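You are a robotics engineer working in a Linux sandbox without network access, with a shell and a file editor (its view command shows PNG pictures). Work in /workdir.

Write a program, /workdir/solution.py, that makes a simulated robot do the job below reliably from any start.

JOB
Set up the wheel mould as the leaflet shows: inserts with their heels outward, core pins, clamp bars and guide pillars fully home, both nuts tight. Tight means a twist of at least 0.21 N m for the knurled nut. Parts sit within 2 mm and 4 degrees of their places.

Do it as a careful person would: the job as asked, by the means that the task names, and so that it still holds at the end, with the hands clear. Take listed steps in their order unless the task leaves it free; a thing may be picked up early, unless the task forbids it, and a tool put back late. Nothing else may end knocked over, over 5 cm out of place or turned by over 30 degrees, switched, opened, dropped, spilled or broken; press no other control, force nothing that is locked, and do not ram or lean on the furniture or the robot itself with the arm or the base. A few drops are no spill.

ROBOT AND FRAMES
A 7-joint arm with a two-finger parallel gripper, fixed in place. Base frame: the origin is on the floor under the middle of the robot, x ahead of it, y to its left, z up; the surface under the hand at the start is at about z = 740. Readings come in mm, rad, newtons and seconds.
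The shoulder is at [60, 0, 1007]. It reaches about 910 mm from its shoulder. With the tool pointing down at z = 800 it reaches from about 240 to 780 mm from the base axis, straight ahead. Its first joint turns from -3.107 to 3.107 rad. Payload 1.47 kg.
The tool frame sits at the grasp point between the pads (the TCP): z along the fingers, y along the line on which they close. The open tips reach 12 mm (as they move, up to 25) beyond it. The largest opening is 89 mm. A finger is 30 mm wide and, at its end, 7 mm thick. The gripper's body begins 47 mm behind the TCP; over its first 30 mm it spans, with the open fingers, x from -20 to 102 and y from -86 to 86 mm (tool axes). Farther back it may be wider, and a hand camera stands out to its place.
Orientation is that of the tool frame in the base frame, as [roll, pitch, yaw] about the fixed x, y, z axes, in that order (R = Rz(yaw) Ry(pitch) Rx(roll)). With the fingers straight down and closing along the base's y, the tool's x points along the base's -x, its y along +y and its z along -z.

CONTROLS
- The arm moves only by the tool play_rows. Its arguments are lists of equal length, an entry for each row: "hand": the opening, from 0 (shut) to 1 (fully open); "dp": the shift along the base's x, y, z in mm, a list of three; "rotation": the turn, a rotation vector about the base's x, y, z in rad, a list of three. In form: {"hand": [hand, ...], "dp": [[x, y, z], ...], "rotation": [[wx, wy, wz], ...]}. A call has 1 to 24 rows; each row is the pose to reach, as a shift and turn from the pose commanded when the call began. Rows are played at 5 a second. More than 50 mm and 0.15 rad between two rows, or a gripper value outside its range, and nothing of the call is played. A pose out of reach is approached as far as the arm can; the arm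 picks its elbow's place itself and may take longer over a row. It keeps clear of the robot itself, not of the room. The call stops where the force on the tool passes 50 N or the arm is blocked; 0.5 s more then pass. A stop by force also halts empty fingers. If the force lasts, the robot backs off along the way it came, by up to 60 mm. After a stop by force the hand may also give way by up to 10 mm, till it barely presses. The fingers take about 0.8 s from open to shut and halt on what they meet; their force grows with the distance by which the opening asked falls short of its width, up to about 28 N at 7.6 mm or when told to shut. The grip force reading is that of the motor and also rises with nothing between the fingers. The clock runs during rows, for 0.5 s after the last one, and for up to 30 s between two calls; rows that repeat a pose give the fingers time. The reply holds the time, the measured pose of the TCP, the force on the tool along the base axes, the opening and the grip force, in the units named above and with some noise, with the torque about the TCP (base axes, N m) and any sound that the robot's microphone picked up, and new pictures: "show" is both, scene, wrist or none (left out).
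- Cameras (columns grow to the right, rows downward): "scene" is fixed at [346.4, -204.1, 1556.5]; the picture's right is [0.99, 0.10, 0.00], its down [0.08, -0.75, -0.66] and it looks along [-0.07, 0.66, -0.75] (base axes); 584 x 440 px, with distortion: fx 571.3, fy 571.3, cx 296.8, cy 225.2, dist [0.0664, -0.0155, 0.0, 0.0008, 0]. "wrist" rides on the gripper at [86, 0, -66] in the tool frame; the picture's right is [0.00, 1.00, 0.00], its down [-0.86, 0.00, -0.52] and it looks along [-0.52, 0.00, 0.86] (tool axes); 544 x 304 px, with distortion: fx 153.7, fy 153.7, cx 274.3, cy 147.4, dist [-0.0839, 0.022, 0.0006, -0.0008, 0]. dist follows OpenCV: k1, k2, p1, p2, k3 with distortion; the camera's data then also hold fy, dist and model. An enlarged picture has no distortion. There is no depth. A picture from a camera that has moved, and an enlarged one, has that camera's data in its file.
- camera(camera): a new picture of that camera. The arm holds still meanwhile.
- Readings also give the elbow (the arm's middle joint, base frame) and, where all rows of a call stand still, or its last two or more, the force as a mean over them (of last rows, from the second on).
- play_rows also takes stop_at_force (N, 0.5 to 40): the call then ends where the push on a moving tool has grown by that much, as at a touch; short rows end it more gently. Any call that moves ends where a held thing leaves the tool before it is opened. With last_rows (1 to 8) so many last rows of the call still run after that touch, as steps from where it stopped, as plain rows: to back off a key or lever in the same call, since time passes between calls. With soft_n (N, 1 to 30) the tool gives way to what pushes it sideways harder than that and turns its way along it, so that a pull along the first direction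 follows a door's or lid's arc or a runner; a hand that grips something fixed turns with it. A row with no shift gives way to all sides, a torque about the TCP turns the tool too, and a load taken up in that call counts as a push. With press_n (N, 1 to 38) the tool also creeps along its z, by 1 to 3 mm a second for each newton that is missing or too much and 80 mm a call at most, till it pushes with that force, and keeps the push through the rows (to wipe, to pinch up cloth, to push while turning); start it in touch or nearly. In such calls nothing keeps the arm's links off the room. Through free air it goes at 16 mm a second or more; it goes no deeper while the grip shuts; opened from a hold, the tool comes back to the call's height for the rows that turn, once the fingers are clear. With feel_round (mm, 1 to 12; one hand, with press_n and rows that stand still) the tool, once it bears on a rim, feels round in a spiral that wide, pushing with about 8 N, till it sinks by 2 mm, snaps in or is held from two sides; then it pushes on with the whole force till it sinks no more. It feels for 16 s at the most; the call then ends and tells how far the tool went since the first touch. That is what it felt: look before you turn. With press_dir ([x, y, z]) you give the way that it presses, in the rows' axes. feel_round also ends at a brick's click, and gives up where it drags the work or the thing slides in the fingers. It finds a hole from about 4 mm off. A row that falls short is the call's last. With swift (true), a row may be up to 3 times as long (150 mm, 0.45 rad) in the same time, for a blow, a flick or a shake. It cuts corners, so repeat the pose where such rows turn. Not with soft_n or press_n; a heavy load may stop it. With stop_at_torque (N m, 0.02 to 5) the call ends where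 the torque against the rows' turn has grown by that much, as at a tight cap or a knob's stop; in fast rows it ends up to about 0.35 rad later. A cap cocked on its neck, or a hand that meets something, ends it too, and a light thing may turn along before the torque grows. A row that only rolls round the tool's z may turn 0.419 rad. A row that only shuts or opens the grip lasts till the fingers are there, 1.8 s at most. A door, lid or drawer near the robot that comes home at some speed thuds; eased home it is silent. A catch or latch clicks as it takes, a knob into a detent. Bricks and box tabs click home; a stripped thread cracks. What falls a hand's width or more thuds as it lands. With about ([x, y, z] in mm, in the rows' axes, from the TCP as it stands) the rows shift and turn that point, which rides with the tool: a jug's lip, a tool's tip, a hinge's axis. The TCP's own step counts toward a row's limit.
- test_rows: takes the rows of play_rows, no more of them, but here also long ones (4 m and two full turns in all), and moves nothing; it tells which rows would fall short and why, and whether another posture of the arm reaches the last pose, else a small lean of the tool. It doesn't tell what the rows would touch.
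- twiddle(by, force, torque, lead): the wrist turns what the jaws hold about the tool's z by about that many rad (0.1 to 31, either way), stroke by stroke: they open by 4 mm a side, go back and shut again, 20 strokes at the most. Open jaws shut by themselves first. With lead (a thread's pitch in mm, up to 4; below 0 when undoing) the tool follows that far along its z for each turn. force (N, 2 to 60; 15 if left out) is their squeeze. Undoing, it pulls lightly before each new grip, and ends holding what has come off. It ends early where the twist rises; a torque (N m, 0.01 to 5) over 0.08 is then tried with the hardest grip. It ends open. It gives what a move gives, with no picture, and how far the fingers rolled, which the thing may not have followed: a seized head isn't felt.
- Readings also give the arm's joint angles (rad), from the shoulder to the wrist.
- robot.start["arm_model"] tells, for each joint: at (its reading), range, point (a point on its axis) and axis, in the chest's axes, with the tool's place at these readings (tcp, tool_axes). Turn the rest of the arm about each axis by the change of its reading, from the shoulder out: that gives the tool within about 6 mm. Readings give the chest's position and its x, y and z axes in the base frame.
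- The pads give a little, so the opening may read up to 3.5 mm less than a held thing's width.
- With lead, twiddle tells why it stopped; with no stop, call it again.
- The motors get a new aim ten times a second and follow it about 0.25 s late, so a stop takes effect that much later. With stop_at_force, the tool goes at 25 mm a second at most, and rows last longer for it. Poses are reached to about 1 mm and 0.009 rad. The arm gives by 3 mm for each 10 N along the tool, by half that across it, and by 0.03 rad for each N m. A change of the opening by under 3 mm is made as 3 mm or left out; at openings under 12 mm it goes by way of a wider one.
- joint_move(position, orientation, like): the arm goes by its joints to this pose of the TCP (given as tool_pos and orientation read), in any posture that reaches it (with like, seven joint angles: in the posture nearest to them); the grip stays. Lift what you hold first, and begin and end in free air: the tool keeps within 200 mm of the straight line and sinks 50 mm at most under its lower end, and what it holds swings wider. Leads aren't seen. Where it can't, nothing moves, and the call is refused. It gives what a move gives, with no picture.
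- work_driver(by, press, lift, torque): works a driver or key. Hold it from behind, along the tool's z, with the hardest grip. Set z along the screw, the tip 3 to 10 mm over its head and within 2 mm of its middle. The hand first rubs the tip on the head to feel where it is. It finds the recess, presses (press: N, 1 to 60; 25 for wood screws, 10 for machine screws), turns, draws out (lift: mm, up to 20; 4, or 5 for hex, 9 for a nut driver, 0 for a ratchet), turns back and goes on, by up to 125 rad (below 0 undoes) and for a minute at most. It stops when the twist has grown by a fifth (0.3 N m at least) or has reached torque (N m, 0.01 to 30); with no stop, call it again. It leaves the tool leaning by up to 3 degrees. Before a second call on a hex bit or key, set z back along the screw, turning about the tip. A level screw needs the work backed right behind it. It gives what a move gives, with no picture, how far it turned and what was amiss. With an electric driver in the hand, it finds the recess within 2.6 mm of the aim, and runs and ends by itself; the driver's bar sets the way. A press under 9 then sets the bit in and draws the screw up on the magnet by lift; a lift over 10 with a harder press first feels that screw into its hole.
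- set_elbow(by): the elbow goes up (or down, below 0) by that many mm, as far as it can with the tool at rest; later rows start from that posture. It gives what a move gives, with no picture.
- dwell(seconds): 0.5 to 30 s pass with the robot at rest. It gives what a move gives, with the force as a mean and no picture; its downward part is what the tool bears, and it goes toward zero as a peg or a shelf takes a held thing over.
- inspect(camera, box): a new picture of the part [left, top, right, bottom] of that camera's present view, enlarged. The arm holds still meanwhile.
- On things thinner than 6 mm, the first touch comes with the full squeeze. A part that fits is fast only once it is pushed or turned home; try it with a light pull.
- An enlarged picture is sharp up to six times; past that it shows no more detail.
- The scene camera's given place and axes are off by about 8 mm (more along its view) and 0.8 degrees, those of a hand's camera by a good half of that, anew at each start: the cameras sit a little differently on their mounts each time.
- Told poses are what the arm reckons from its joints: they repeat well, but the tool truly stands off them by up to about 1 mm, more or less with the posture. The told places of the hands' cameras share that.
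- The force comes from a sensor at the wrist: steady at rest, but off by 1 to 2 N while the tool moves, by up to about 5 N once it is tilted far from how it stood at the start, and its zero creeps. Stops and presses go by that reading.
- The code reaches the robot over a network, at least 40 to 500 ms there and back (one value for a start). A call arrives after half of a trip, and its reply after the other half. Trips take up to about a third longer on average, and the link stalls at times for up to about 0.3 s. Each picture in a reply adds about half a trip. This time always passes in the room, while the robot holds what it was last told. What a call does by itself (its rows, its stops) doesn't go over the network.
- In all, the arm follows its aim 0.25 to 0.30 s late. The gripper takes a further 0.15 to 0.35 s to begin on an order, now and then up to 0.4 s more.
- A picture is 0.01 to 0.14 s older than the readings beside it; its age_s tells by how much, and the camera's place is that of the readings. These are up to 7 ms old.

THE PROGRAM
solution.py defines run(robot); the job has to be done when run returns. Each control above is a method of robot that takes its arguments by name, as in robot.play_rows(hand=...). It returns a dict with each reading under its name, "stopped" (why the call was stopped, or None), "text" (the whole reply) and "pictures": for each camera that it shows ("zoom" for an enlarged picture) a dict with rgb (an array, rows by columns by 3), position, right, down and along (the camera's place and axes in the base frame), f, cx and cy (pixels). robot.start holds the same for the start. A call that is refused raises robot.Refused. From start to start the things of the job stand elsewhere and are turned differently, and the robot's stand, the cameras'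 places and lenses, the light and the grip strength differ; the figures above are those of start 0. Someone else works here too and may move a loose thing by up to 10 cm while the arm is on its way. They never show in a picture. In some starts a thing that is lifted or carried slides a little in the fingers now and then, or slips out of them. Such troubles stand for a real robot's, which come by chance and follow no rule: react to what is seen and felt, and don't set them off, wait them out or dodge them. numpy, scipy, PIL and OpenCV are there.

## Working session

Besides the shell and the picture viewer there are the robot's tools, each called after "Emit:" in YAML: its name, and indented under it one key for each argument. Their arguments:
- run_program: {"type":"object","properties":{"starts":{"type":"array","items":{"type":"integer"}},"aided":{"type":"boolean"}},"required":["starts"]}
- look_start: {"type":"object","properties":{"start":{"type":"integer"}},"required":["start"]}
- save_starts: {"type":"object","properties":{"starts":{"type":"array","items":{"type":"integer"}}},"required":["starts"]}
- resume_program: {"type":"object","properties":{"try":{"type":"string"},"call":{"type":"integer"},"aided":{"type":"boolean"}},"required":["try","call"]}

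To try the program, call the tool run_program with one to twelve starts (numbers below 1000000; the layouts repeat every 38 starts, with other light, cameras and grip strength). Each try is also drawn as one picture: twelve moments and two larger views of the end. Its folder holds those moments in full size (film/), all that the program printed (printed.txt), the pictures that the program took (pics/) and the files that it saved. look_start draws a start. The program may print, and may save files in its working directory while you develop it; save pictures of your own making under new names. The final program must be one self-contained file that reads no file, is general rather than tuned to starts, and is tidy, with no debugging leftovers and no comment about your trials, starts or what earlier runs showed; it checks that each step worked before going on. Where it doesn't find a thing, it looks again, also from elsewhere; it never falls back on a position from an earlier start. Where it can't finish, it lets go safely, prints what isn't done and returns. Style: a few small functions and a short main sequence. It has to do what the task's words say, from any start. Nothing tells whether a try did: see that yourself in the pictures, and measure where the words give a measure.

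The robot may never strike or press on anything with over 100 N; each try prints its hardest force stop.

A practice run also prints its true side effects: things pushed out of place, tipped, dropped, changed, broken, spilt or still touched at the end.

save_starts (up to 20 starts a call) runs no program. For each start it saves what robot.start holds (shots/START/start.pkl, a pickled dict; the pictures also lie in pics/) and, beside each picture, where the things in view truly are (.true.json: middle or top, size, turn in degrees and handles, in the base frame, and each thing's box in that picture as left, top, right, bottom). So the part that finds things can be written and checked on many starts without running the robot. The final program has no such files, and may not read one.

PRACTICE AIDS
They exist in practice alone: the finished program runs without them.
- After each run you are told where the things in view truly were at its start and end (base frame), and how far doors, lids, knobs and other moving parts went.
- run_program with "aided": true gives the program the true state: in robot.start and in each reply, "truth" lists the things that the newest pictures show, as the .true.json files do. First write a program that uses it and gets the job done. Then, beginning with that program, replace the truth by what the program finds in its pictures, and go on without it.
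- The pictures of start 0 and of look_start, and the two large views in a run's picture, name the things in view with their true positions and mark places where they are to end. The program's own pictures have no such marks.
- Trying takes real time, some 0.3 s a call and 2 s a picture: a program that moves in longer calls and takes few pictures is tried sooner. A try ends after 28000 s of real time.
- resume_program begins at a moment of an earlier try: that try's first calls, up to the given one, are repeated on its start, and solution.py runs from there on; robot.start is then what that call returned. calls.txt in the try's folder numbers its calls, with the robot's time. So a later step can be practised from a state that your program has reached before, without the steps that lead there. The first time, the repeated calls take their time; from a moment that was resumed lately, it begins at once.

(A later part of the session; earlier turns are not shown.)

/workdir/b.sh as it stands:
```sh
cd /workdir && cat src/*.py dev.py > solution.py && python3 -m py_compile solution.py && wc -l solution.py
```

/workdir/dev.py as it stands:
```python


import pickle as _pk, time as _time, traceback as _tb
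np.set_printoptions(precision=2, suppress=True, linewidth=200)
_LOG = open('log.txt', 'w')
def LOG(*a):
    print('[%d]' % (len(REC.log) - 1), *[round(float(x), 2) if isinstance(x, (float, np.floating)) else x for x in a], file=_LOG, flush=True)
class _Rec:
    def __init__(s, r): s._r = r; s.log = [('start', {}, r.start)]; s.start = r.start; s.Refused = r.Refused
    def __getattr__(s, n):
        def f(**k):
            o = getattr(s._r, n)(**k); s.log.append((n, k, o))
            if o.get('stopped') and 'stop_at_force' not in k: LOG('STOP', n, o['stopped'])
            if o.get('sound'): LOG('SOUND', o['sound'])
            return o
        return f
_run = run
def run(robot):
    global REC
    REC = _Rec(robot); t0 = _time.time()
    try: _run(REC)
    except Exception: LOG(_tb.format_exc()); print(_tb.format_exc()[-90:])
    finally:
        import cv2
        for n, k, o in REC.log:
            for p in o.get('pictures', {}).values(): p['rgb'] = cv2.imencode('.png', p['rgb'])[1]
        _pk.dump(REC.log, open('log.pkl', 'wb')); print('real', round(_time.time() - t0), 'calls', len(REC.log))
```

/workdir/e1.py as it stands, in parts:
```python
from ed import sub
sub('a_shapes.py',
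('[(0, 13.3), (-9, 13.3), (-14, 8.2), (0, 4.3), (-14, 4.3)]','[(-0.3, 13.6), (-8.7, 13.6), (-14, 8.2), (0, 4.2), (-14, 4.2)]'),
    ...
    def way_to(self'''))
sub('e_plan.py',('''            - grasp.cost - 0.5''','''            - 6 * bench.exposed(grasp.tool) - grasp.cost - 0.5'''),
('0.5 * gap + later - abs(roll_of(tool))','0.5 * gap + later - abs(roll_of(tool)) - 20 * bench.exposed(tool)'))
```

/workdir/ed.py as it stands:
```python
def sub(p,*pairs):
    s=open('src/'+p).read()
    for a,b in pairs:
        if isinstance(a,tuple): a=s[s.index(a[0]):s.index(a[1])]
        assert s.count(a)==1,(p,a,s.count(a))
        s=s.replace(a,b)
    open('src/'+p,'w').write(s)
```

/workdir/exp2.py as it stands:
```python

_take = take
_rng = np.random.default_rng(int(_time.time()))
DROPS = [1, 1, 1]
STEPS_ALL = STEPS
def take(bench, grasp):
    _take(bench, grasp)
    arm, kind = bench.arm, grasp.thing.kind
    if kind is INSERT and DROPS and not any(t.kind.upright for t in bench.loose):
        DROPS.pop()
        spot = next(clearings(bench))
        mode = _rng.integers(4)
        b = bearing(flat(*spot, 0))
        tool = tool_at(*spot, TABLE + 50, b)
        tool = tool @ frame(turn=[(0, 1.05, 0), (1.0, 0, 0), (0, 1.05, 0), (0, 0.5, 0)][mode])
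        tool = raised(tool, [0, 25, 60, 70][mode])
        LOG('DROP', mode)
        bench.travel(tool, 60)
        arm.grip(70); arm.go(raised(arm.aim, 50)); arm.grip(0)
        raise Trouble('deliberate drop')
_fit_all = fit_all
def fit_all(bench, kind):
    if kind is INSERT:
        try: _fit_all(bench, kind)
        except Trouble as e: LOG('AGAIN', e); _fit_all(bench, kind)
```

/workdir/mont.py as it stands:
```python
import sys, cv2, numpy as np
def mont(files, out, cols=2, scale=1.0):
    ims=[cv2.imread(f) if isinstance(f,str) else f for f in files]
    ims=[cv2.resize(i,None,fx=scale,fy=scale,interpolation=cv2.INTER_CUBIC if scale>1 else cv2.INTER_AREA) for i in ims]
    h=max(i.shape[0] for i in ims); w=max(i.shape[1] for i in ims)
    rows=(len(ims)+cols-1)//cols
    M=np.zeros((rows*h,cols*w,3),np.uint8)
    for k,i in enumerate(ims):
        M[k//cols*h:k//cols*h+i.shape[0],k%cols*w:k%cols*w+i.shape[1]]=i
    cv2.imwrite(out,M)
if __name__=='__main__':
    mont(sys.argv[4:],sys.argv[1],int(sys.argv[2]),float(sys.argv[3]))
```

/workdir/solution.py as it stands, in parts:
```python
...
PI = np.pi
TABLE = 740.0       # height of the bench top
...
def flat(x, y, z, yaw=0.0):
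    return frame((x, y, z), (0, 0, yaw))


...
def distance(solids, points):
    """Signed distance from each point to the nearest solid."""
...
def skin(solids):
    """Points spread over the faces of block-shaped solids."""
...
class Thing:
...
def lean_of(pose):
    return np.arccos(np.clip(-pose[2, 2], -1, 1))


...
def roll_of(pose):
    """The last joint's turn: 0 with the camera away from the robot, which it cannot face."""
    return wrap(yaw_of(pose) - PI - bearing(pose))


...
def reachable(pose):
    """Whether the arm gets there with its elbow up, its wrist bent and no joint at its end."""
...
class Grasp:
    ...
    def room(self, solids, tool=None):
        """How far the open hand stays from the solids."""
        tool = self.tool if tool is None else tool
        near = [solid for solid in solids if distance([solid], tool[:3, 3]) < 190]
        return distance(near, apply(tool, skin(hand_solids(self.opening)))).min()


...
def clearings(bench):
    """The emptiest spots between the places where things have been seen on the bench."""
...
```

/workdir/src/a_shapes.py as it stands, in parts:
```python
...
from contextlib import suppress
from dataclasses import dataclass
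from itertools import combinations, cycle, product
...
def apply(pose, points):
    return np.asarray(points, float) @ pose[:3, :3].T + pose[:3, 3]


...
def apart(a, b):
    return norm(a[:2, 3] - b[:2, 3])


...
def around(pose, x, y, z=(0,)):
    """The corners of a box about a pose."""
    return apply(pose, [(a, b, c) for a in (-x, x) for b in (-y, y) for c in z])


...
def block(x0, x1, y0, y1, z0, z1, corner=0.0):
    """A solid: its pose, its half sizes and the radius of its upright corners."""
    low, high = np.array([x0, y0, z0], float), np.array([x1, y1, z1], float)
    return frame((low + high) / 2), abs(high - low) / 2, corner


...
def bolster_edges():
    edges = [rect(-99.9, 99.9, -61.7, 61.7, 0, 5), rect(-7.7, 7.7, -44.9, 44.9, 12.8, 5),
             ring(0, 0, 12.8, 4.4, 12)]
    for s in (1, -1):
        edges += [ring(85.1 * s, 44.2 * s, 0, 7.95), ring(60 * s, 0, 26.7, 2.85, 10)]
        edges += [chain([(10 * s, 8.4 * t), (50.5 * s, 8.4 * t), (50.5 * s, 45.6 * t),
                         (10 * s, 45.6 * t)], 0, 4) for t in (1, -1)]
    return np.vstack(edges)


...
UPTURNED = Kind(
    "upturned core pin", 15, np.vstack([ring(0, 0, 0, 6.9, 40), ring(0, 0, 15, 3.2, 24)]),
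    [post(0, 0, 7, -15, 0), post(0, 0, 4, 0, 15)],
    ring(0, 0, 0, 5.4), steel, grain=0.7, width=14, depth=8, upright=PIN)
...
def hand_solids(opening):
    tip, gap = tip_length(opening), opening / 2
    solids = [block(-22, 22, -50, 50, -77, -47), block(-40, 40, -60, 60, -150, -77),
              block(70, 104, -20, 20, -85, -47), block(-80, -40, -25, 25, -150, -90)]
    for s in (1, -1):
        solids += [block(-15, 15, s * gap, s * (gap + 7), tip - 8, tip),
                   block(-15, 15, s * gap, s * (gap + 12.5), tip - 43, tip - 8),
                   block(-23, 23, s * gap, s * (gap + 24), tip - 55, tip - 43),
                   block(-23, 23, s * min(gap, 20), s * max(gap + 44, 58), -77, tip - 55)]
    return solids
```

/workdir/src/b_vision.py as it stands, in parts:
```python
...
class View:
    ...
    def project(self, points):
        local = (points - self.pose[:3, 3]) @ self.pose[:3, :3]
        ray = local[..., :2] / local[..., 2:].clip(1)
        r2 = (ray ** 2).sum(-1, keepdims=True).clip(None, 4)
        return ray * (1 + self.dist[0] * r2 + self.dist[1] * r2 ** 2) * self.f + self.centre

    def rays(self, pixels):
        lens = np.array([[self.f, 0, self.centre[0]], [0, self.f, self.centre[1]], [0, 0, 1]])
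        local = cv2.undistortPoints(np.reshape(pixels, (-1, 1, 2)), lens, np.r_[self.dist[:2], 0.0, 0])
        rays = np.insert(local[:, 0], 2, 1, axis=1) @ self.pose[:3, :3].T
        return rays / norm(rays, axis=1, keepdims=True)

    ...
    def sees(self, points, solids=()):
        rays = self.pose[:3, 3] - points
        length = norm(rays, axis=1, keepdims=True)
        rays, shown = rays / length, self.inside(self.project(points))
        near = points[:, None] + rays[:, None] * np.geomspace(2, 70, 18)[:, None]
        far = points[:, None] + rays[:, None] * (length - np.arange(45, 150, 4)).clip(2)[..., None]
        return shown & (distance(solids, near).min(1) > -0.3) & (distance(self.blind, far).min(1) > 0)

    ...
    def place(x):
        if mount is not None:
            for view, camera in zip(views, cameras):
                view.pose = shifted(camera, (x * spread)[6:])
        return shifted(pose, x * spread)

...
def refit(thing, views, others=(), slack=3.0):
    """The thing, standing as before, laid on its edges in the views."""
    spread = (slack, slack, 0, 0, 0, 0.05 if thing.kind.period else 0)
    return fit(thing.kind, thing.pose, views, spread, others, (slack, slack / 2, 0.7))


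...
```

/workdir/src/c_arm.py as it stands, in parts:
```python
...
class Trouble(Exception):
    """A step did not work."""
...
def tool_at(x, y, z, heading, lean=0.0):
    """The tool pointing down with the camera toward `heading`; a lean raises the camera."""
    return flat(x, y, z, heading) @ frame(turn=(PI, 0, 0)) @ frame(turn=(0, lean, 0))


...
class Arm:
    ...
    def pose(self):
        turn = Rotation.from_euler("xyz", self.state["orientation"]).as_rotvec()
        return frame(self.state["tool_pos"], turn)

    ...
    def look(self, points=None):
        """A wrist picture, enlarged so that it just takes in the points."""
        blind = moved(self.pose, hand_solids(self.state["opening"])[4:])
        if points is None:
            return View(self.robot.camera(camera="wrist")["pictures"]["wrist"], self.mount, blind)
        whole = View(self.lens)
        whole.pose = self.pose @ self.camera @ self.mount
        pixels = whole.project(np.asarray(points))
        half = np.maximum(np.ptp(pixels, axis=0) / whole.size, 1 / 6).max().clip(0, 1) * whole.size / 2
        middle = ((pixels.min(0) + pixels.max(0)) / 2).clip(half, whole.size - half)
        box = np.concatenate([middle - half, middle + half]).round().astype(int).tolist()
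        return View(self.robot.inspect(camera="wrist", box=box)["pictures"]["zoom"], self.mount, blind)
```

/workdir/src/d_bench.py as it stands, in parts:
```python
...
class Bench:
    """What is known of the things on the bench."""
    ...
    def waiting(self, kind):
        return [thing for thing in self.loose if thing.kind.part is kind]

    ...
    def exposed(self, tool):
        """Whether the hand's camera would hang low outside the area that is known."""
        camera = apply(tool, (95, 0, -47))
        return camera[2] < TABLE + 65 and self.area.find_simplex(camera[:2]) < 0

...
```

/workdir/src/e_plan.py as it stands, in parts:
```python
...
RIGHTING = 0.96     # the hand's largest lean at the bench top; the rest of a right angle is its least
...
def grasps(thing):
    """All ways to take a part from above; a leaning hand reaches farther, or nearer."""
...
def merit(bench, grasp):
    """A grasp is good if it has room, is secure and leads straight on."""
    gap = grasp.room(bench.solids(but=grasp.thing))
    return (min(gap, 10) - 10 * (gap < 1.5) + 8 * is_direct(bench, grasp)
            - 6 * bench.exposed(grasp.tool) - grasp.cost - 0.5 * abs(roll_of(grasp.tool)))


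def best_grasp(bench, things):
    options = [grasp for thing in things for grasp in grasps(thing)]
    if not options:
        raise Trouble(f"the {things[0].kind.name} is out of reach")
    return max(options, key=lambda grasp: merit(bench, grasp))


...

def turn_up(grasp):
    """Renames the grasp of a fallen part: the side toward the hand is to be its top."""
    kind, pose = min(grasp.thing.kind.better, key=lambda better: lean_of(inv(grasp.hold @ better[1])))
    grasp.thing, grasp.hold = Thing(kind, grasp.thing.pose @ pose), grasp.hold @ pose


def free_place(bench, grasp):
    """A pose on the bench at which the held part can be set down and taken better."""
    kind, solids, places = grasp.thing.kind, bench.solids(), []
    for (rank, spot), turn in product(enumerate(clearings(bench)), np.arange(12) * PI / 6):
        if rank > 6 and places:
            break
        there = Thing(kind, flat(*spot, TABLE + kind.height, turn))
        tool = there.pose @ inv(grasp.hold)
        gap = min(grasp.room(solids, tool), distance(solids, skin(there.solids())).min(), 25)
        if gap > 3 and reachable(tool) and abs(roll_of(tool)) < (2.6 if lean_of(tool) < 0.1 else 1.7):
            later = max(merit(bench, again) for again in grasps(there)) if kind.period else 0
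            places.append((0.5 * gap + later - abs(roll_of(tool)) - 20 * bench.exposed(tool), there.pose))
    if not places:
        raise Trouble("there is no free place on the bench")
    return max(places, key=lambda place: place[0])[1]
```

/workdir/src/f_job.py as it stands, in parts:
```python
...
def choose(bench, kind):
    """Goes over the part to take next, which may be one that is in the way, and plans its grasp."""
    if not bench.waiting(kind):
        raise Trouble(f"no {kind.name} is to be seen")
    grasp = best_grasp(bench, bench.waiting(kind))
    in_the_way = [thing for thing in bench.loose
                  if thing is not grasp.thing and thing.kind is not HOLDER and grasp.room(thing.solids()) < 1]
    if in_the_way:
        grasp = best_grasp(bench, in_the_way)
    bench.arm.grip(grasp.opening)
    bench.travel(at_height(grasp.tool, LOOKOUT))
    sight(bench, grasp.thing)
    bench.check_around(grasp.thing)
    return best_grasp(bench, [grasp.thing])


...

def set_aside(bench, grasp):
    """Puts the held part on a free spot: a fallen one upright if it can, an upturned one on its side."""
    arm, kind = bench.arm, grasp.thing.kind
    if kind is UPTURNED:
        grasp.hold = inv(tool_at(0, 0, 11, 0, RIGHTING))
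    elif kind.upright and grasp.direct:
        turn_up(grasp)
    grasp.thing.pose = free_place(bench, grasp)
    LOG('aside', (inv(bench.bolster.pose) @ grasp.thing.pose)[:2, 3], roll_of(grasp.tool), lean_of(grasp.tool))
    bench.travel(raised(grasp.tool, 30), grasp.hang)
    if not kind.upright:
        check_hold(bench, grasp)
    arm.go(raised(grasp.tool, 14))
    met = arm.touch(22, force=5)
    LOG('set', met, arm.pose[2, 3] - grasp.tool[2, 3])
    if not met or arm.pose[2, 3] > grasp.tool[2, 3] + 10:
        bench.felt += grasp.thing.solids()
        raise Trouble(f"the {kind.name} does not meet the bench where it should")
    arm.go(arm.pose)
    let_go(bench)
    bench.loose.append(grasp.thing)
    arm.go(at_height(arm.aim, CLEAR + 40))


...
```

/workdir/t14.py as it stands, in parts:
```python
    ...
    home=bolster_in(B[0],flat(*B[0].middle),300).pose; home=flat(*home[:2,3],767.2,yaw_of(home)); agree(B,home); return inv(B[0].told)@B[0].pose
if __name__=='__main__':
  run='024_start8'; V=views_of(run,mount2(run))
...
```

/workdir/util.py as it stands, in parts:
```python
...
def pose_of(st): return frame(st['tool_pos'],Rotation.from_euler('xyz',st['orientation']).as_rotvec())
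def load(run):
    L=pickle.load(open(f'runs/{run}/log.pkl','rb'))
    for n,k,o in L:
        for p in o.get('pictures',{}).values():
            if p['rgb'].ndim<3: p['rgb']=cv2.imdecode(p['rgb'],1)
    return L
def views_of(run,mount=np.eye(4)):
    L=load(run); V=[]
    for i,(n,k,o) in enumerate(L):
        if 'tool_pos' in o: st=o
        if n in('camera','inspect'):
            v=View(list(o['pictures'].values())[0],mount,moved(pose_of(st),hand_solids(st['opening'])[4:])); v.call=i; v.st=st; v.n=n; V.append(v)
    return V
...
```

Emit:
run_program:
  starts: [8,3,14]

```text
start 8: the program ran to its end; ended at 370 s after 180 calls; force stops 0; side effects: none; picture: runs/025_start8/film.png
truly, at the start (base frame, mm): cavity insert middle [321.0, 386.0, 753.0], turned -41.0 degrees; core pin middle [379.0, 309.0, 755.0], turned 143.0 degrees; cavity insert middle [177.0, 779.0, 753.0], turned -15.0 degrees; core pin middle [419.0, 603.0, 755.0], turned -166.0 degrees; cavity insert middle [80.0, 588.0, 753.0], turned 72.0 degrees; core pin middle [343.0, 332.0, 755.0], turned -108.0 degrees; cavity insert middle [124.0, 482.0, 753.0], turned -39.0 degrees; core pin middle [326.0, 285.0, 755.0], turned 58.0 degrees; clamp bar middle [253.0, 359.0, 746.0], turned 39.0 degrees; guide pillar middle [186.0, 543.0, 775.0], turned -24.0 degrees; clamp bar middle [457.0, 362.0, 746.0], turned -50.0 degrees; guide pillar middle [205.0, 459.0, 775.0], turned -68.0 degrees; knurled nut middle [403.0, 204.0, 747.0], turned 138.0 degrees; knurled nut middle [591.0, 293.0, 747.0], turned 165.0 degrees; mould bolster middle [394.0, 493.0, 767.0], turned -45.0 degrees
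truly, at the end (base frame, mm): cavity insert middle [321.0, 386.0, 753.0], turned -41.0 degrees; core pin middle [379.0, 309.0, 755.0], turned 143.0 degrees; cavity insert middle [177.0, 779.0, 753.0], turned -15.0 degrees; core pin middle [419.0, 603.0, 755.0], turned -166.0 degrees; cavity insert middle [80.0, 588.0, 753.0], turned 72.0 degrees; core pin middle [343.0, 332.0, 755.0], turned -108.0 degrees; cavity insert middle [124.0, 482.0, 753.0], turned -39.0 degrees; core pin middle [326.0, 285.0, 755.0], turned 58.0 degrees; clamp bar middle [253.0, 359.0, 746.0], turned 39.0 degrees; guide pillar middle [186.0, 543.0, 775.0], turned -24.0 degrees; clamp bar middle [457.0, 362.0, 746.0], turned -50.0 degrees; guide pillar middle [205.0, 459.0, 775.0], turned -68.0 degrees; knurled nut middle [399.0, 228.0, 747.0], turned -160.0 degrees; knurled nut middle [591.0, 293.0, 747.0], turned 165.0 degrees; mould bolster middle [394.0, 493.0, 767.0], turned -45.0 degrees; shipping label middle [85.0, 870.0, 815.0], turned -45.0 degrees
real 351 calls 181

start 3: the program ran to its end; ended at 443 s after 203 calls; force stops 1, the hardest at 61 N; side effects: none; picture: runs/025_start3/film.png
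truly, at the start (base frame, mm): cavity insert middle [315.0, 377.0, 753.0], turned 75.0 degrees; core pin middle [427.0, -176.0, 755.0], turned 177.0 degrees; cavity insert middle [436.0, 224.0, 753.0], turned 39.0 degrees; core pin middle [599.0, 178.0, 755.0], turned 43.0 degrees; cavity insert middle [556.0, 299.0, 753.0], turned -13.0 degrees; core pin middle [361.0, -45.0, 755.0], turned -179.0 degrees; cavity insert middle [297.0, 231.0, 753.0], turned 34.0 degrees; core pin middle [607.0, -73.0, 755.0], turned -116.0 degrees; clamp bar middle [333.0, -124.0, 746.0], turned 72.0 degrees; guide pillar middle [263.0, 172.0, 775.0], turned -88.0 degrees; clamp bar middle [318.0, 100.0, 746.0], turned -118.0 degrees; guide pillar middle [411.0, 298.0, 775.0], turned -89.0 degrees; knurled nut middle [373.0, 16.0, 747.0], turned 145.0 degrees; knurled nut middle [418.0, -101.0, 747.0], turned 79.0 degrees; mould bolster middle [478.0, 70.0, 767.0], turned -90.0 degrees; core pin holder middle [510.0, -135.0, 750.0], turned -90.0 degrees
truly, at the end (base frame, mm): cavity insert middle [307.0, 396.0, 753.0], turned 78.0 degrees; core pin middle [427.0, -176.0, 755.0], turned 177.0 degrees; cavity insert middle [436.0, 224.0, 753.0], turned 39.0 degrees; core pin middle [599.0, 178.0, 755.0], turned 43.0 degrees; cavity insert middle [556.0, 299.0, 753.0], turned -13.0 degrees; core pin middle [361.0, -45.0, 755.0], turned -179.0 degrees; cavity insert middle [297.0, 231.0, 753.0], turned 34.0 degrees; core pin middle [607.0, -73.0, 755.0], turned -116.0 degrees; clamp bar middle [333.0, -124.0, 746.0], turned 72.0 degrees; guide pillar middle [263.0, 172.0, 775.0], turned -88.0 degrees; clamp bar middle [318.0, 100.0, 746.0], turned -118.0 degrees; guide pillar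 middle [411.0, 298.0, 775.0], turned -90.0 degrees; knurled nut middle [580.0, -21.0, 747.0], turned 34.0 degrees; knurled nut middle [447.0, 285.0, 747.0], turned 100.0 degrees; mould leaflet middle [760.0, 16.0, 873.0], turned -96.0 degrees; core pin holder middle [510.0, -135.0, 750.0], turned -90.0 degrees
real 355 calls 204

start 14: the program ran to its end; ended at 334 s after 136 calls; force stops 0; side effects: none; picture: runs/025_start14/film.png
truly, at the start (base frame, mm): cavity insert middle [151.0, 645.0, 753.0], turned -90.0 degrees; core pin middle [349.0, 348.0, 755.0], turned -52.0 degrees; cavity insert middle [88.0, 592.0, 753.0], turned -168.0 degrees; core pin middle [628.0, 434.0, 755.0], turned 179.0 degrees; cavity insert middle [303.0, 681.0, 753.0], turned -140.0 degrees; core pin middle [176.0, 491.0, 755.0], turned 55.0 degrees; cavity insert middle [525.0, 569.0, 753.0], turned -31.0 degrees; core pin middle [310.0, 327.0, 755.0], turned 78.0 degrees; clamp bar middle [249.0, 659.0, 746.0], turned -131.0 degrees; guide pillar middle [218.0, 549.0, 775.0], turned -68.0 degrees; clamp bar middle [430.0, 269.0, 746.0], turned 50.0 degrees; guide pillar middle [177.0, 572.0, 775.0], turned -47.0 degrees; knurled nut middle [280.0, 447.0, 747.0], turned 132.0 degrees; knurled nut middle [511.0, 279.0, 747.0], turned -144.0 degrees
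truly, at the end (base frame, mm): cavity insert middle [151.0, 645.0, 753.0], turned -90.0 degrees; core pin middle [349.0, 348.0, 755.0], turned -52.0 degrees; cavity insert middle [88.0, 592.0, 753.0], turned -168.0 degrees; core pin middle [628.0, 434.0, 755.0], turned 179.0 degrees; cavity insert middle [303.0, 681.0, 753.0], turned -140.0 degrees; core pin middle [176.0, 491.0, 755.0], turned 55.0 degrees; cavity insert middle [525.0, 569.0, 753.0], turned -31.0 degrees; core pin middle [310.0, 327.0, 755.0], turned 78.0 degrees; clamp bar middle [249.0, 659.0, 746.0], turned -131.0 degrees; guide pillar middle [218.0, 549.0, 775.0], turned -68.0 degrees; clamp bar middle [430.0, 269.0, 746.0], turned 50.0 degrees; guide pillar middle [177.0, 572.0, 775.0], turned -47.0 degrees; knurled nut middle [279.0, 408.0, 747.0], turned -119.0 degrees; knurled nut middle [511.0, 279.0, 747.0], turned -144.0 degrees; mould bolster middle [394.0, 493.0, 767.0], turned -45.0 degrees; shipping label middle [85.0, 870.0, 815.0], turned -45.0 degrees
real 326 calls 137
```

```bash
cd /workdir && for s in 8 3 14; do echo == $s; grep -E "NUTS|survey|SETUP|TROUBLE|RIGHT|GRASP|STOP|SOUND|set |aside|Error" runs/025_start$s/log.txt | cut -c1-170; done
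```

```text
== 8
[38] survey 15 ['ert0.83', 'nut0.81', 'nut0.81', 'lar0.74']
[42] GRASP tumbled knurled nut 14.0 False [402.52 204.13] -0.54 0.0
[49] aside [226.31 -70.6 ] 1.0 0.0
[54] set True 0.0
[61] GRASP tumbled knurled nut 14.0 True [497.61 281.1 ] 1.02 0.96
[68] aside [ 198.07 -155.46] -0.06 0.61
[74] set True 3.38
[81] GRASP tumbled knurled nut 27.2 True [419.08 235.3 ] -0.01 0.61
[88] aside [ 198.07 -155.46] -0.06 0.61
[93] set True 6.4
[96] SETUP DONE
[115] survey 15 ['bar0.79', 'nut0.78', 'pin0.76', 'nut0.70']
[115] NUTS [('tumbled knurled nut', 27, np.float64(0.78)), ('knurled nut', 14, np.float64(0.7))]
[119] GRASP tumbled knurled nut 27.2 True [424.58 241.69] -0.05 0.61
[126] aside [226.31 -70.6 ] 1.03 0.96
[132] set True 5.61
[139] RIGHTED
[143] GRASP tumbled knurled nut 14.0 True [496.89 279.44] 1.02 0.96
[150] aside [ 198.07 -155.46] -0.06 0.61
[157] set True 3.12
[160] SETUP DONE
[179] survey 15 ['nut0.81', 'bar0.81', 'lar0.81', 'lar0.80']
[179] NUTS [('knurled nut', 14, np.float64(0.84)), ('knurled nut', 14, np.float64(0.81))]
== 3
[39] survey 15 ['pin0.87', 'pin0.87', 'bar0.86', 'bar0.81']
[43] GRASP tumbled knurled nut 14.0 False [ 418.72 -101.91] 0.28 0.0
[50] aside [-160.25   49.19] 1.63 0.01
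[55] set True 0.3
[63] GRASP tumbled knurled nut 14.0 True [521.24 229.54] -1.49 0.61
[70] aside [-249.64  -71.26] -1.32 0.96
[75] set True 5.51
[82] GRASP tumbled knurled nut 27.2 True [401.33 317.12] -1.31 0.96
[89] TROUBLE in setup there is no free place on the bench
[89] SETUP DONE
[90] aside [-109.39 -120.55] 0.98 0.61
[96] set False -8.39
[96] TROUBLE the tumbled knurled nut does not meet the bench where it should
[97] aside [-219.39 -121.11] 1.25 2.18
[99] STOP play_rows stopped in row 14: the force on the tool passed its limit at 61 N (the readings are from after the stop); the commanded pose is now the measured one
[99] TROUBLE the arm was stopped in row 14: the force on the tool passed its limit at 61 N (the readings are from after the stop)
[100] aside [-219.39 -121.11] 1.25 2.18
[101] STOP play_rows stopped in row 8: the arm was blocked (hand on something outside); the commanded pose is now the measured one
[101] TROUBLE the arm was stopped in row 8: the arm was blocked (hand on something outside)
[102] aside [-219.39 -121.11] 1.25 2.18
[103] STOP play_rows stopped in row 2: the arm was blocked (hand on something outside); the commanded pose is now the measured one
[103] TROUBLE the arm was stopped in row 2: the arm was blocked (hand on something outside)
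[104] aside [-219.39 -121.11] 1.25 2.18
[105] STOP play_rows stopped in row 3: the arm was blocked (hand on something outside); the commanded pose is now the measured one
[105] TROUBLE the arm was stopped in row 3: the arm was blocked (hand on something outside)
[106] aside [-219.39 -121.11] 1.25 2.18
[107] STOP play_rows stopped in row 2: the arm was blocked (hand on something outside); the commanded pose is now the measured one
[107] TROUBLE the arm was stopped in row 2: the arm was blocked (hand on something outside)
[108] aside [-219.39 -121.11] 1.25 2.18
[109] STOP play_rows stopped in row 2: the arm was blocked (hand on something outside); the commanded pose is now the measured one
[109] TROUBLE the arm was stopped in row 2: the arm was blocked (hand on something outside)
[110] aside [-219.39 -121.11] 1.25 2.18
[111] STOP play_rows stopped in row 2: the arm was blocked (hand on something outside); the commanded pose is now the measured one
[111] TROUBLE the arm was stopped in row 2: the arm was blocked (hand on something outside)
[117] GRASP tumbled knurled nut 14.0 False [374.15  16.09] -0.05 0.0
[124] aside [-160.25   49.19] 1.63 0.0
[129] set True 0.3
[137] GRASP tumbled knurled nut 14.0 True [520.93 230.71] -1.5 0.61
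[144] aside [-249.64  -71.26] -1.32 0.96
[150] set True 5.87
[153] SETUP DONE
[175] survey 15 ['pin0.83', 'bar0.83', 'pin0.79', 'nut0.67']
[175] NUTS [('knurled nut', 14, np.float64(0.92)), ('tumbled knurled nut', 27, np.float64(0.67))]
[181] GRASP tumbled knurled nut 27.2 True [402.06 315.29] -1.23 0.96
[190] aside [ 89.44 110.45] 1.58 0.61
[197] set True 2.83
[202] RIGHTED
== 14
[44] survey 15 ['ert0.85', 'ert0.84', 'pin0.82', 'bar0.72']
[51] GRASP tumbled knurled nut 14.0 True [281.51 445.61] -1.13 0.96
[60] aside [ -85.01 -127.17] -1.68 0.61
[65] set True 2.24
[71] TROUBLE in setup the tumbled knurled nut is not where it was
[71] SETUP DONE
[90] survey 15 ['ert0.86', 'ert0.82', 'bar0.82', 'pin0.79']
[90] NUTS [('knurled nut', 14, np.float64(0.94)), ('knurled nut', 14, np.float64(0.92))]
[94] GRASP tumbled knurled nut 14.0 False [220.23 462.97] -1.24 0.0
[101] aside [ -21.38 -134.32] 1.02 0.0
[106] set True -0.1
[113] TROUBLE in setup a core pin has been moved
[113] SETUP DONE
[135] survey 15 ['lar0.86', 'pin0.84', 'ert0.83', 'bar0.82']
[135] NUTS [('knurled nut', 14, np.float64(0.92)), ('knurled nut', 14, np.float64(0.9))]
```

```bash
cd /workdir && export OMP_NUM_THREADS=1 && cat util.py | head -60; ls runs/025_start3; cat > rp.py <<'E'
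"""replay: python3 -i; R=replay(run, upto) runs the run's own solution against its log"""
import pickle, cv2, numpy as np, sys, os, glob
class End(BaseException): pass
class Fake:
    class Refused(Exception): pass
    def __init__(s, run, upto):
        s.L = pickle.load(open(f'/workdir/runs/{run}/log.pkl','rb')); s.i = 0; s.upto = upto
        s.start = s.dec(s.L[0][2])
    def dec(s, o):
        for p in o.get('pictures', {}).values():
            if p['rgb'].ndim < 3: p['rgb'] = cv2.imdecode(p['rgb'], 1)
        return o
    def __getattr__(s, n):
        def f(**k):
            s.i += 1
            if s.i > s.upto: raise End()
            assert s.L[s.i][0] == n, (s.i, n, s.L[s.i][0])
            return s.dec(s.L[s.i][2])
        return f
def replay(run, upto, src, patch=''):
    os.makedirs('/tmp/rp', exist_ok=True); os.chdir('/tmp/rp')
    G = {'__name__': 'sol'}; import types; m = types.ModuleType('sol'); sys.modules['sol'] = m; G = m.__dict__
    exec(src + patch, G)
    R = Fake(run, upto); G['REC'] = type('X', (), {'log': [0]})
    try: G['_run'](R)
    except End:
        tb = sys.exc_info()[2]; F = []
        while tb: F.append(tb.tb_frame); tb = tb.tb_next
        os.chdir('/workdir'); return G, F
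E
cp solution.py /tmp/s025.py; cat > t18.py <<'E'
from rp import *
patch='''
_fp=free_place
def free_place(bench,grasp):
    try: return _fp(bench,grasp)
    except Trouble:
        kind=grasp.thing.kind; print('FAIL',kind.name,kind.height,lean_of(inv(grasp.hold)), grasp.hold)
        solids=bench.solids()
        for rank,spot in enumerate(clearings(bench)):
            out=[]
            for turn in np.arange(12)*PI/6:
                there = Thing(kind, flat(*spot, TABLE + kind.height, turn)); tool = there.pose @ inv(grasp.hold)
                out.append((round(grasp.room(solids, tool)), round(distance(solids, skin(there.solids())).min()), int(reachable(tool)), round(roll_of(tool),1)))
            if rank<4: print(spot,out)
        raise
'''
replay('025_start3',90,open('/tmp/s025.py').read(),patch)
E
python3 t18.py 2>&1 | sed 's/np.float64//g' | cut -c1-400
```

```text
import pickle,json,time,glob,sys
from mont import mont
exec(''.join(open(f).read() for f in sorted(glob.glob('src/[a-e]_*.py'))))
np.set_printoptions(precision=2,suppress=True,linewidth=200)
NAMES={'cavity insert':INSERT,'core pin':PIN,'clamp bar':BAR,'guide pillar':PILLAR,'knurled nut':NUT,'core pin holder':HOLDER}
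def truth(s):
    t=json.load(open(f'shots/{s%38}/pics/000_scene.true.json'))['things']; o=[]
    for x in t:
        k=NAMES.get(x['name'])
        if k:
            p=flat(*x['centre'][:2],x['foot_top_z'][1],np.radians(x['yaw']))@flat({INSERT:-3,BAR:2.85}.get(k,0),0,0); o.append(Thing(k,p))
    return o
def pose_of(st): return frame(st['tool_pos'],Rotation.from_euler('xyz',st['orientation']).as_rotvec())
def load(run):
    L=pickle.load(open(f'runs/{run}/log.pkl','rb'))
    for n,k,o in L:
        for p in o.get('pictures',{}).values():
            if p['rgb'].ndim<3: p['rgb']=cv2.imdecode(p['rgb'],1)
    return L
def views_of(run,mount=np.eye(4)):
    L=load(run); V=[]
    for i,(n,k,o) in enumerate(L):
        if 'tool_pos' in o: st=o
        if n in('camera','inspect'):
            v=View(list(o['pictures'].values())[0],mount,moved(pose_of(st),hand_solids(st['opening'])[4:])); v.call=i; v.st=st; v.n=n; V.append(v)
    return V
def show(v,things=(),k=1.5):
    im=cv2.resize(v.rgb[...,::-1],None,fx=k,fy=k,interpolation=cv2.INTER_CUBIC)
    for t in things:
        P=apply(t.pose,t.kind.edges[:,:3]); P=P if t.kind.upright else P[v.sees(P,t.solids())]
        for u in v.project(P): cv2.circle(im,tuple(np.round(((u+.5)*k-.5)*8).astype(int).tolist()),6,(0,0,255),-1,cv2.LINE_AA,3)
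    return im

import re
def mount_of(run):
    l0=[l for l in open(f'runs/{run}/log.txt') if re.match(r'\[\d+\] 0\.\d',l)][0]
    n=[float(x) for x in re.findall(r'-?\d+\.?\d*',l0)]
    return frame(n[4:7],np.array(n[7:10])/1000),n[2:4]
def crop(v,t,things,r=22,k=7):
    u=v.project(t.pose[:3,3]); im=show(v,things,k); im=cv2.copyMakeBorder(im,r*k,r*k,r*k,r*k,cv2.BORDER_CONSTANT)
    x,y=(u*k).astype(int); return im[y:y+2*r*k,x:x+2*r*k]
calls.txt
film
film.png
log.pkl
log.txt
pics
printed.txt
solution.py
FAIL tumbled knurled nut 14.000000000000002 0.9600023529975444 [[-0.57 -0.    0.82  8.41]
 [-0.    1.    0.    0.01]
 [-0.82 -0.   -0.57 25.96]
 [ 0.    0.    0.    1.  ]]
[521.35 229.47] [(-7, 42, 0, (2.7)), (-10, 39, 0, (-3.1)), (-3, 38, 0, (-2.6)), (-8, 42, 1, (-2.1)), (-6, 39, 1, (-1.6)), (-7, 38, 1, (-1.0)), (-1, 42, 0, (-0.5)), (-6, 39, 0, (0.1)), (-12, 38, 0, (0.6)), (-12, 42, 1, (1.2)), (-11, 39, 1, (1.7)), (0, 38, 1, (2.2))]
[351.35 289.47] [(-4, 36, 1, (2.4)), (-7, 37, 0, (2.9)), (-7, 35, 0, (-2.9)), (0, 36, 1, (-2.4)), (2, 37, 1, (-1.9)), (-5, 35, 1, (-1.4)), (-5, 36, 0, (-0.8)), (-5, 37, 0, (-0.3)), (-5, 35, 0, (0.3)), (-7, 36, 0, (0.8)), (-12, 37, 1, (1.4)), (-6, 35, 1, (1.9))]
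[351.35 179.47] [(-12, 36, 1, (2.6)), (-6, 40, 0, (3.1)), (-5, 36, 1, (-2.7)), (-6, 36, 1, (-2.2)), (-7, 40, 1, (-1.7)), (-7, 36, 1, (-1.1)), (-10, 36, 0, (-0.6)), (-4, 40, 0, (-0.0)), (2, 36, 0, (0.5)), (-3, 36, 1, (1.1)), (-12, 40, 1, (1.6)), (-12, 36, 1, (2.1))]
[481.35 289.47] [(-5, 36, 0, (2.6)), (-9, 34, 0, (3.1)), (-3, 35, 0, (-2.7)), (23, 36, 1, (-2.2)), (-2, 34, 1, (-1.7)), (-6, 35, 1, (-1.2)), (-4, 36, 0, (-0.6)), (-7, 34, 0, (-0.1)), (-12, 35, 0, (0.5)), (-12, 36, 0, (1.0)), (-3, 34, 1, (1.5)), (-12, 35, 1, (2.1))]
```

```bash
cd /workdir && export OMP_NUM_THREADS=1 && cat > t19.py <<'E'
from rp import *
patch='''
def _ca(self, target):
        view = self.arm.look(around(target.pose, 120, 120))
        for thing in self.loose:
            if thing is not target and not thing.kind.upright and apart(thing.pose, target.pose) < 130:
                shown = view.sees(apply(thing.pose, thing.kind.patch[:, :3]), self.solids()).all()
                r=refit(thing, [view], self.solids(but=thing))
                print(thing.kind.name, thing.pose[:2,3].round(), shown, round(r.score,2), view.project(thing.pose[:3,3]).round(), norm(thing.pose[:3,3]-view.pose[:3,3]).round())
                if shown and r.score < 0.2:
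                    im=cv2.resize(view.rgb[...,::-1],None,fx=2,fy=2)
                    for t in self.loose:
                        for u in view.project(apply(t.pose,t.kind.edges[:,:3])): cv2.circle(im,tuple((u*2+.5).astype(int).tolist()),1,(0,0,255) if t is thing else (0,255,0),-1)
                    cv2.imwrite('/workdir/v/a.png',im)
                    raise Trouble(f"a {thing.kind.name} has been moved")
Bench.check_around=_ca
'''
replay('025_start14',113,open('/tmp/s025.py').read(),patch)
E
python3 t19.py 2>&1 | tail -8; grep -h "has been moved" runs/02[0-2]*/log.txt runs/01[6-9]*/log.txt | wc -l;  grep "has been moved" runs/02[0-2]*/log.txt
```

```text
core pin [350. 346.] True 1.0 [379.  46.] 277.0
guide pillar [219. 547.] False 0.0 [100. 227.] 233.0
core pin [177. 489.] False 0.0 [205. 289.] 262.0
core pin [310. 325.] True 0.78 [410.  89.] 275.0
guide pillar [178. 571.] True 1.0 [125. 278.] 235.0
core pin [176. 489.] True 0.92 [242. 250.] 242.0
guide pillar [218. 547.] True 1.0 [144. 229.] 204.0
core pin [349. 346.] True 0.0 [315. 256.] 254.0
6
```

View /workdir/v/a.png

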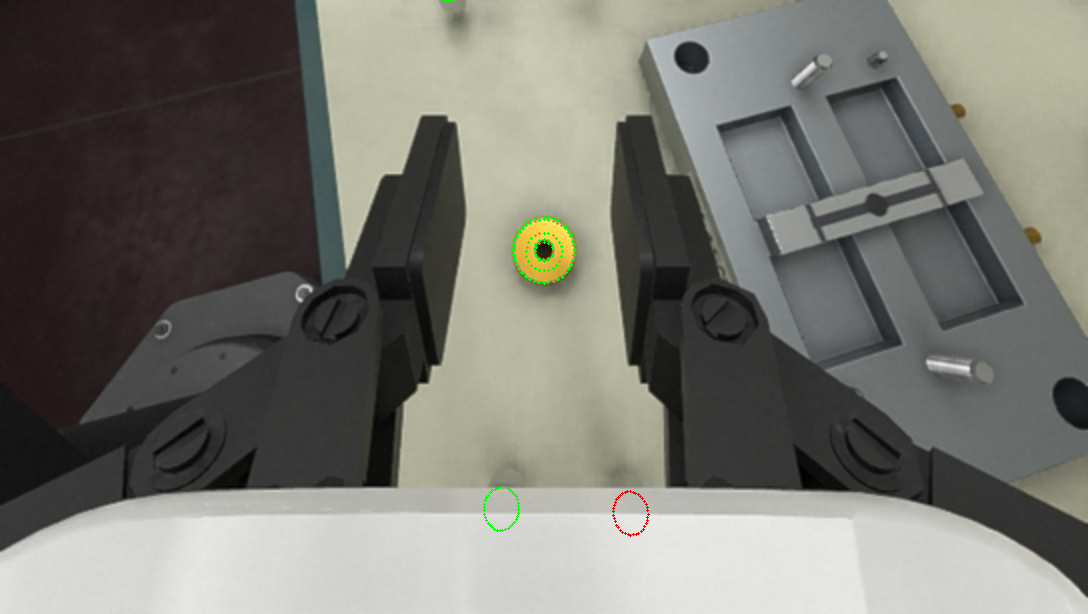

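```bash
cd /workdir && export OMP_NUM_THREADS=1 && cat > t20.py <<'E'
from util import *
for run in ('025_start14','025_start3','025_start8'):
  V=[v for v in views_of(run) if v.n=='camera']
  v=V[2]; g=v.rgb.astype(float).mean(2)
  T=inv(pose_of(v.st))
  for col in (130,200,272,340,410):
    d=np.diff(g[215:,col]); r=215+np.argmax(d)+.5
    ray=v.rays(np.array([[col,r]],float))[0]@T[:3,:3].T; c=apply(T,v.pose[:3,3])
    print(col,r,c.round(),(c+ray*(-47-c[2])/ray[2]).round(),end=' | ')
  print()
cv2.imwrite('v/a.png',cv2.resize(v.rgb[...,::-1],None,fx=1.5,fy=1.5))
E
python3 t20.py
```

```text
130 276.5 [ 87.   0. -68.] [ 15. -56. -47.] | 200 244.5 [ 87.   0. -68.] [ 42. -21. -47.] | 272 216.5 [ 87.   0. -68.] [ 56.  -0. -47.] | 340 260.5 [ 87.   0. -68.] [ 31.  21. -47.] | 410 285.5 [ 87.   0. -68.] [  5.  58. -47.] | 
130 293.5 [ 87.  -1. -68.] [ -5. -67. -47.] | 200 247.5 [ 87.  -1. -68.] [ 40. -22. -47.] | 272 245.5 [ 87.  -1. -68.] [ 42.  -1. -47.] | 340 251.5 [ 87.  -1. -68.] [ 38.  19. -47.] | 410 266.5 [ 87.  -1. -68.] [ 25.  47. -47.] | 
130 290.5 [ 86.   0. -68.] [ -2. -65. -47.] | 200 265.5 [ 86.   0. -68.] [ 26. -25. -47.] | 272 245.5 [ 86.   0. -68.] [ 41.  -1. -47.] | 340 263.5 [ 86.   0. -68.] [ 28.  22. -47.] | 410 279.5 [ 86.   0. -68.] [ 11.  55. -47.] | 
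```

View /workdir/v/a.png

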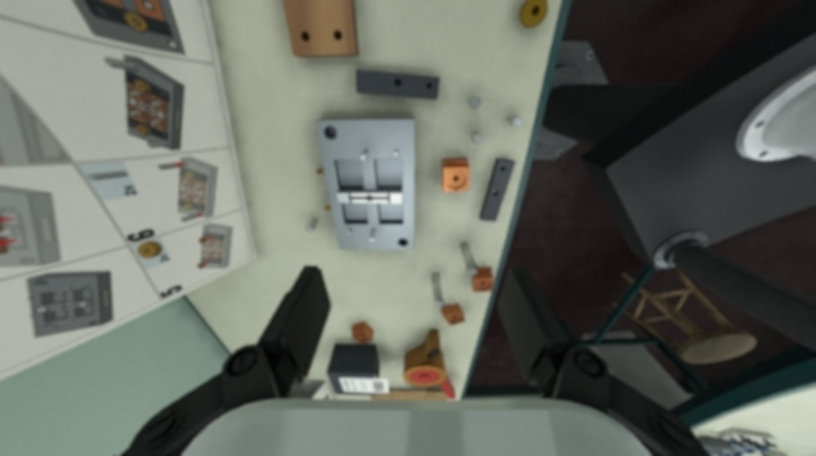

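```bash
cd /workdir && export OMP_NUM_THREADS=1 && cp -r src src_025 && python3 - <<'E'
from ed import sub
sub('a_shapes.py',(("    solids = [block(-22, 22, -50, 50, -77, -47)","    for s in (1, -1):\n        solids += [block(-15"),
'''    solids = [block(-40, 40, -60, 60, -150, -77), block(70, 104, -20, 20, -85, -47),
              block(-80, -40, -25, 25, -150, -90), block(-22, 31, -50, 50, -77, -47)]
'''))
sub('c_arm.py',('hand_solids(self.state["opening"])[4:])','hand_solids(self.state["opening"])[3:])'))
sub('e_plan.py',(("def turn_up(grasp):","def free_place"),
'''def turned_up(grasp):
    """The grasp of a fallen part as it is to be set down; an upturned pin is first laid on its side."""
    thing = grasp.thing
    if thing.kind is UPTURNED:
        return replace(grasp, hold=inv(tool_at(0, 0, 11, 0, RIGHTING)))
    kind, pose = min(thing.kind.better, key=lambda better: lean_of(inv(grasp.hold @ better[1])))
    return replace(grasp, thing=Thing(kind, thing.pose @ pose), hold=grasp.hold @ pose)


'''),
('''        if rank > 6 and places:
            break''','''        if rank > 6 and any(easy for easy, _, _ in places):
            break'''),
(("        if gap > 3 and reachable(tool) and abs","    if not places:"),
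'''        if gap > 3 and reachable(tool):
            later = max(merit(bench, again) for again in grasps(there)) if kind.period else 0
            easy = abs(roll_of(tool)) < (2.6 if lean_of(tool) < 0.1 else 1.7)
            places.append((easy, 0.5 * gap + later - abs(roll_of(tool)) - 20 * bench.exposed(tool), there.pose))
'''),
('''    if not places:
        raise Trouble("there is no free place on the bench")
    return max(places, key=lambda place: place[0])[1]
''','''    return max(places, key=lambda place: place[:2])[2] if places else None


def setting_down(bench, grasp):
    """The grasp, moved to a free place; a fallen part is turned up if there is room for that."""
    turning = grasp.direct and grasp.thing.kind.upright
    for way in [turned_up(grasp), grasp] if turning else [grasp]:
        if (pose := free_place(bench, way)) is not None:
            return replace(way, thing=Thing(way.thing.kind, pose))
    raise Trouble("there is no free place on the bench")
'''))
sub('a_shapes.py',('from dataclasses import dataclass','from dataclasses import dataclass, replace'))
sub('f_job.py',(("def set_aside(bench, grasp):","    LOG('aside'"),
'''def set_aside(bench, held):
    """Puts the held part on a free spot."""
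    arm, kind, grasp = bench.arm, held.thing.kind, setting_down(bench, held)
'''),
('''    grasp = best_grasp(bench, bench.waiting(kind))
''','''    standing = [thing for thing in bench.waiting(kind) if thing.kind is kind]
    grasp = best_grasp(bench, standing or bench.waiting(kind))
'''))
E
sed -n '/^def set_aside/,/^def lower/p' src/f_job.py; grep -n "UPTURNED" src/*.py; sh b.sh
```

```text
def set_aside(bench, held):
    """Puts the held part on a free spot."""
    arm, kind, grasp = bench.arm, held.thing.kind, setting_down(bench, held)
    LOG('aside', (inv(bench.bolster.pose) @ grasp.thing.pose)[:2, 3], roll_of(grasp.tool), lean_of(grasp.tool))
    bench.travel(raised(grasp.tool, 30), grasp.hang)
    if not kind.upright:
        check_hold(bench, grasp)
    arm.go(raised(grasp.tool, 14))
    met = arm.touch(22, force=5)
    LOG('set', met, arm.pose[2, 3] - grasp.tool[2, 3])
    if not met or arm.pose[2, 3] > grasp.tool[2, 3] + 10:
        bench.felt += grasp.thing.solids()
        raise Trouble(f"the {kind.name} does not meet the bench where it should")
    arm.go(arm.pose)
    let_go(bench)
    bench.loose.append(grasp.thing)
    arm.go(at_height(arm.aim, CLEAR + 40))


def lower(bench, grasp, goal):
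src/a_shapes.py:274:UPTURNED = Kind(
src/d_bench.py:169:            self.loose = self.pick_out(self.lying(tiles) + self.standing(tiles, (*STEPS, UPTURNED, *TUMBLED)))
src/e_plan.py:112:    if thing.kind is UPTURNED:
1401 solution.py
```

```bash
cd /workdir && sh b.sh && cat exp2.py >> solution.py
```

```text
1401 solution.py
```

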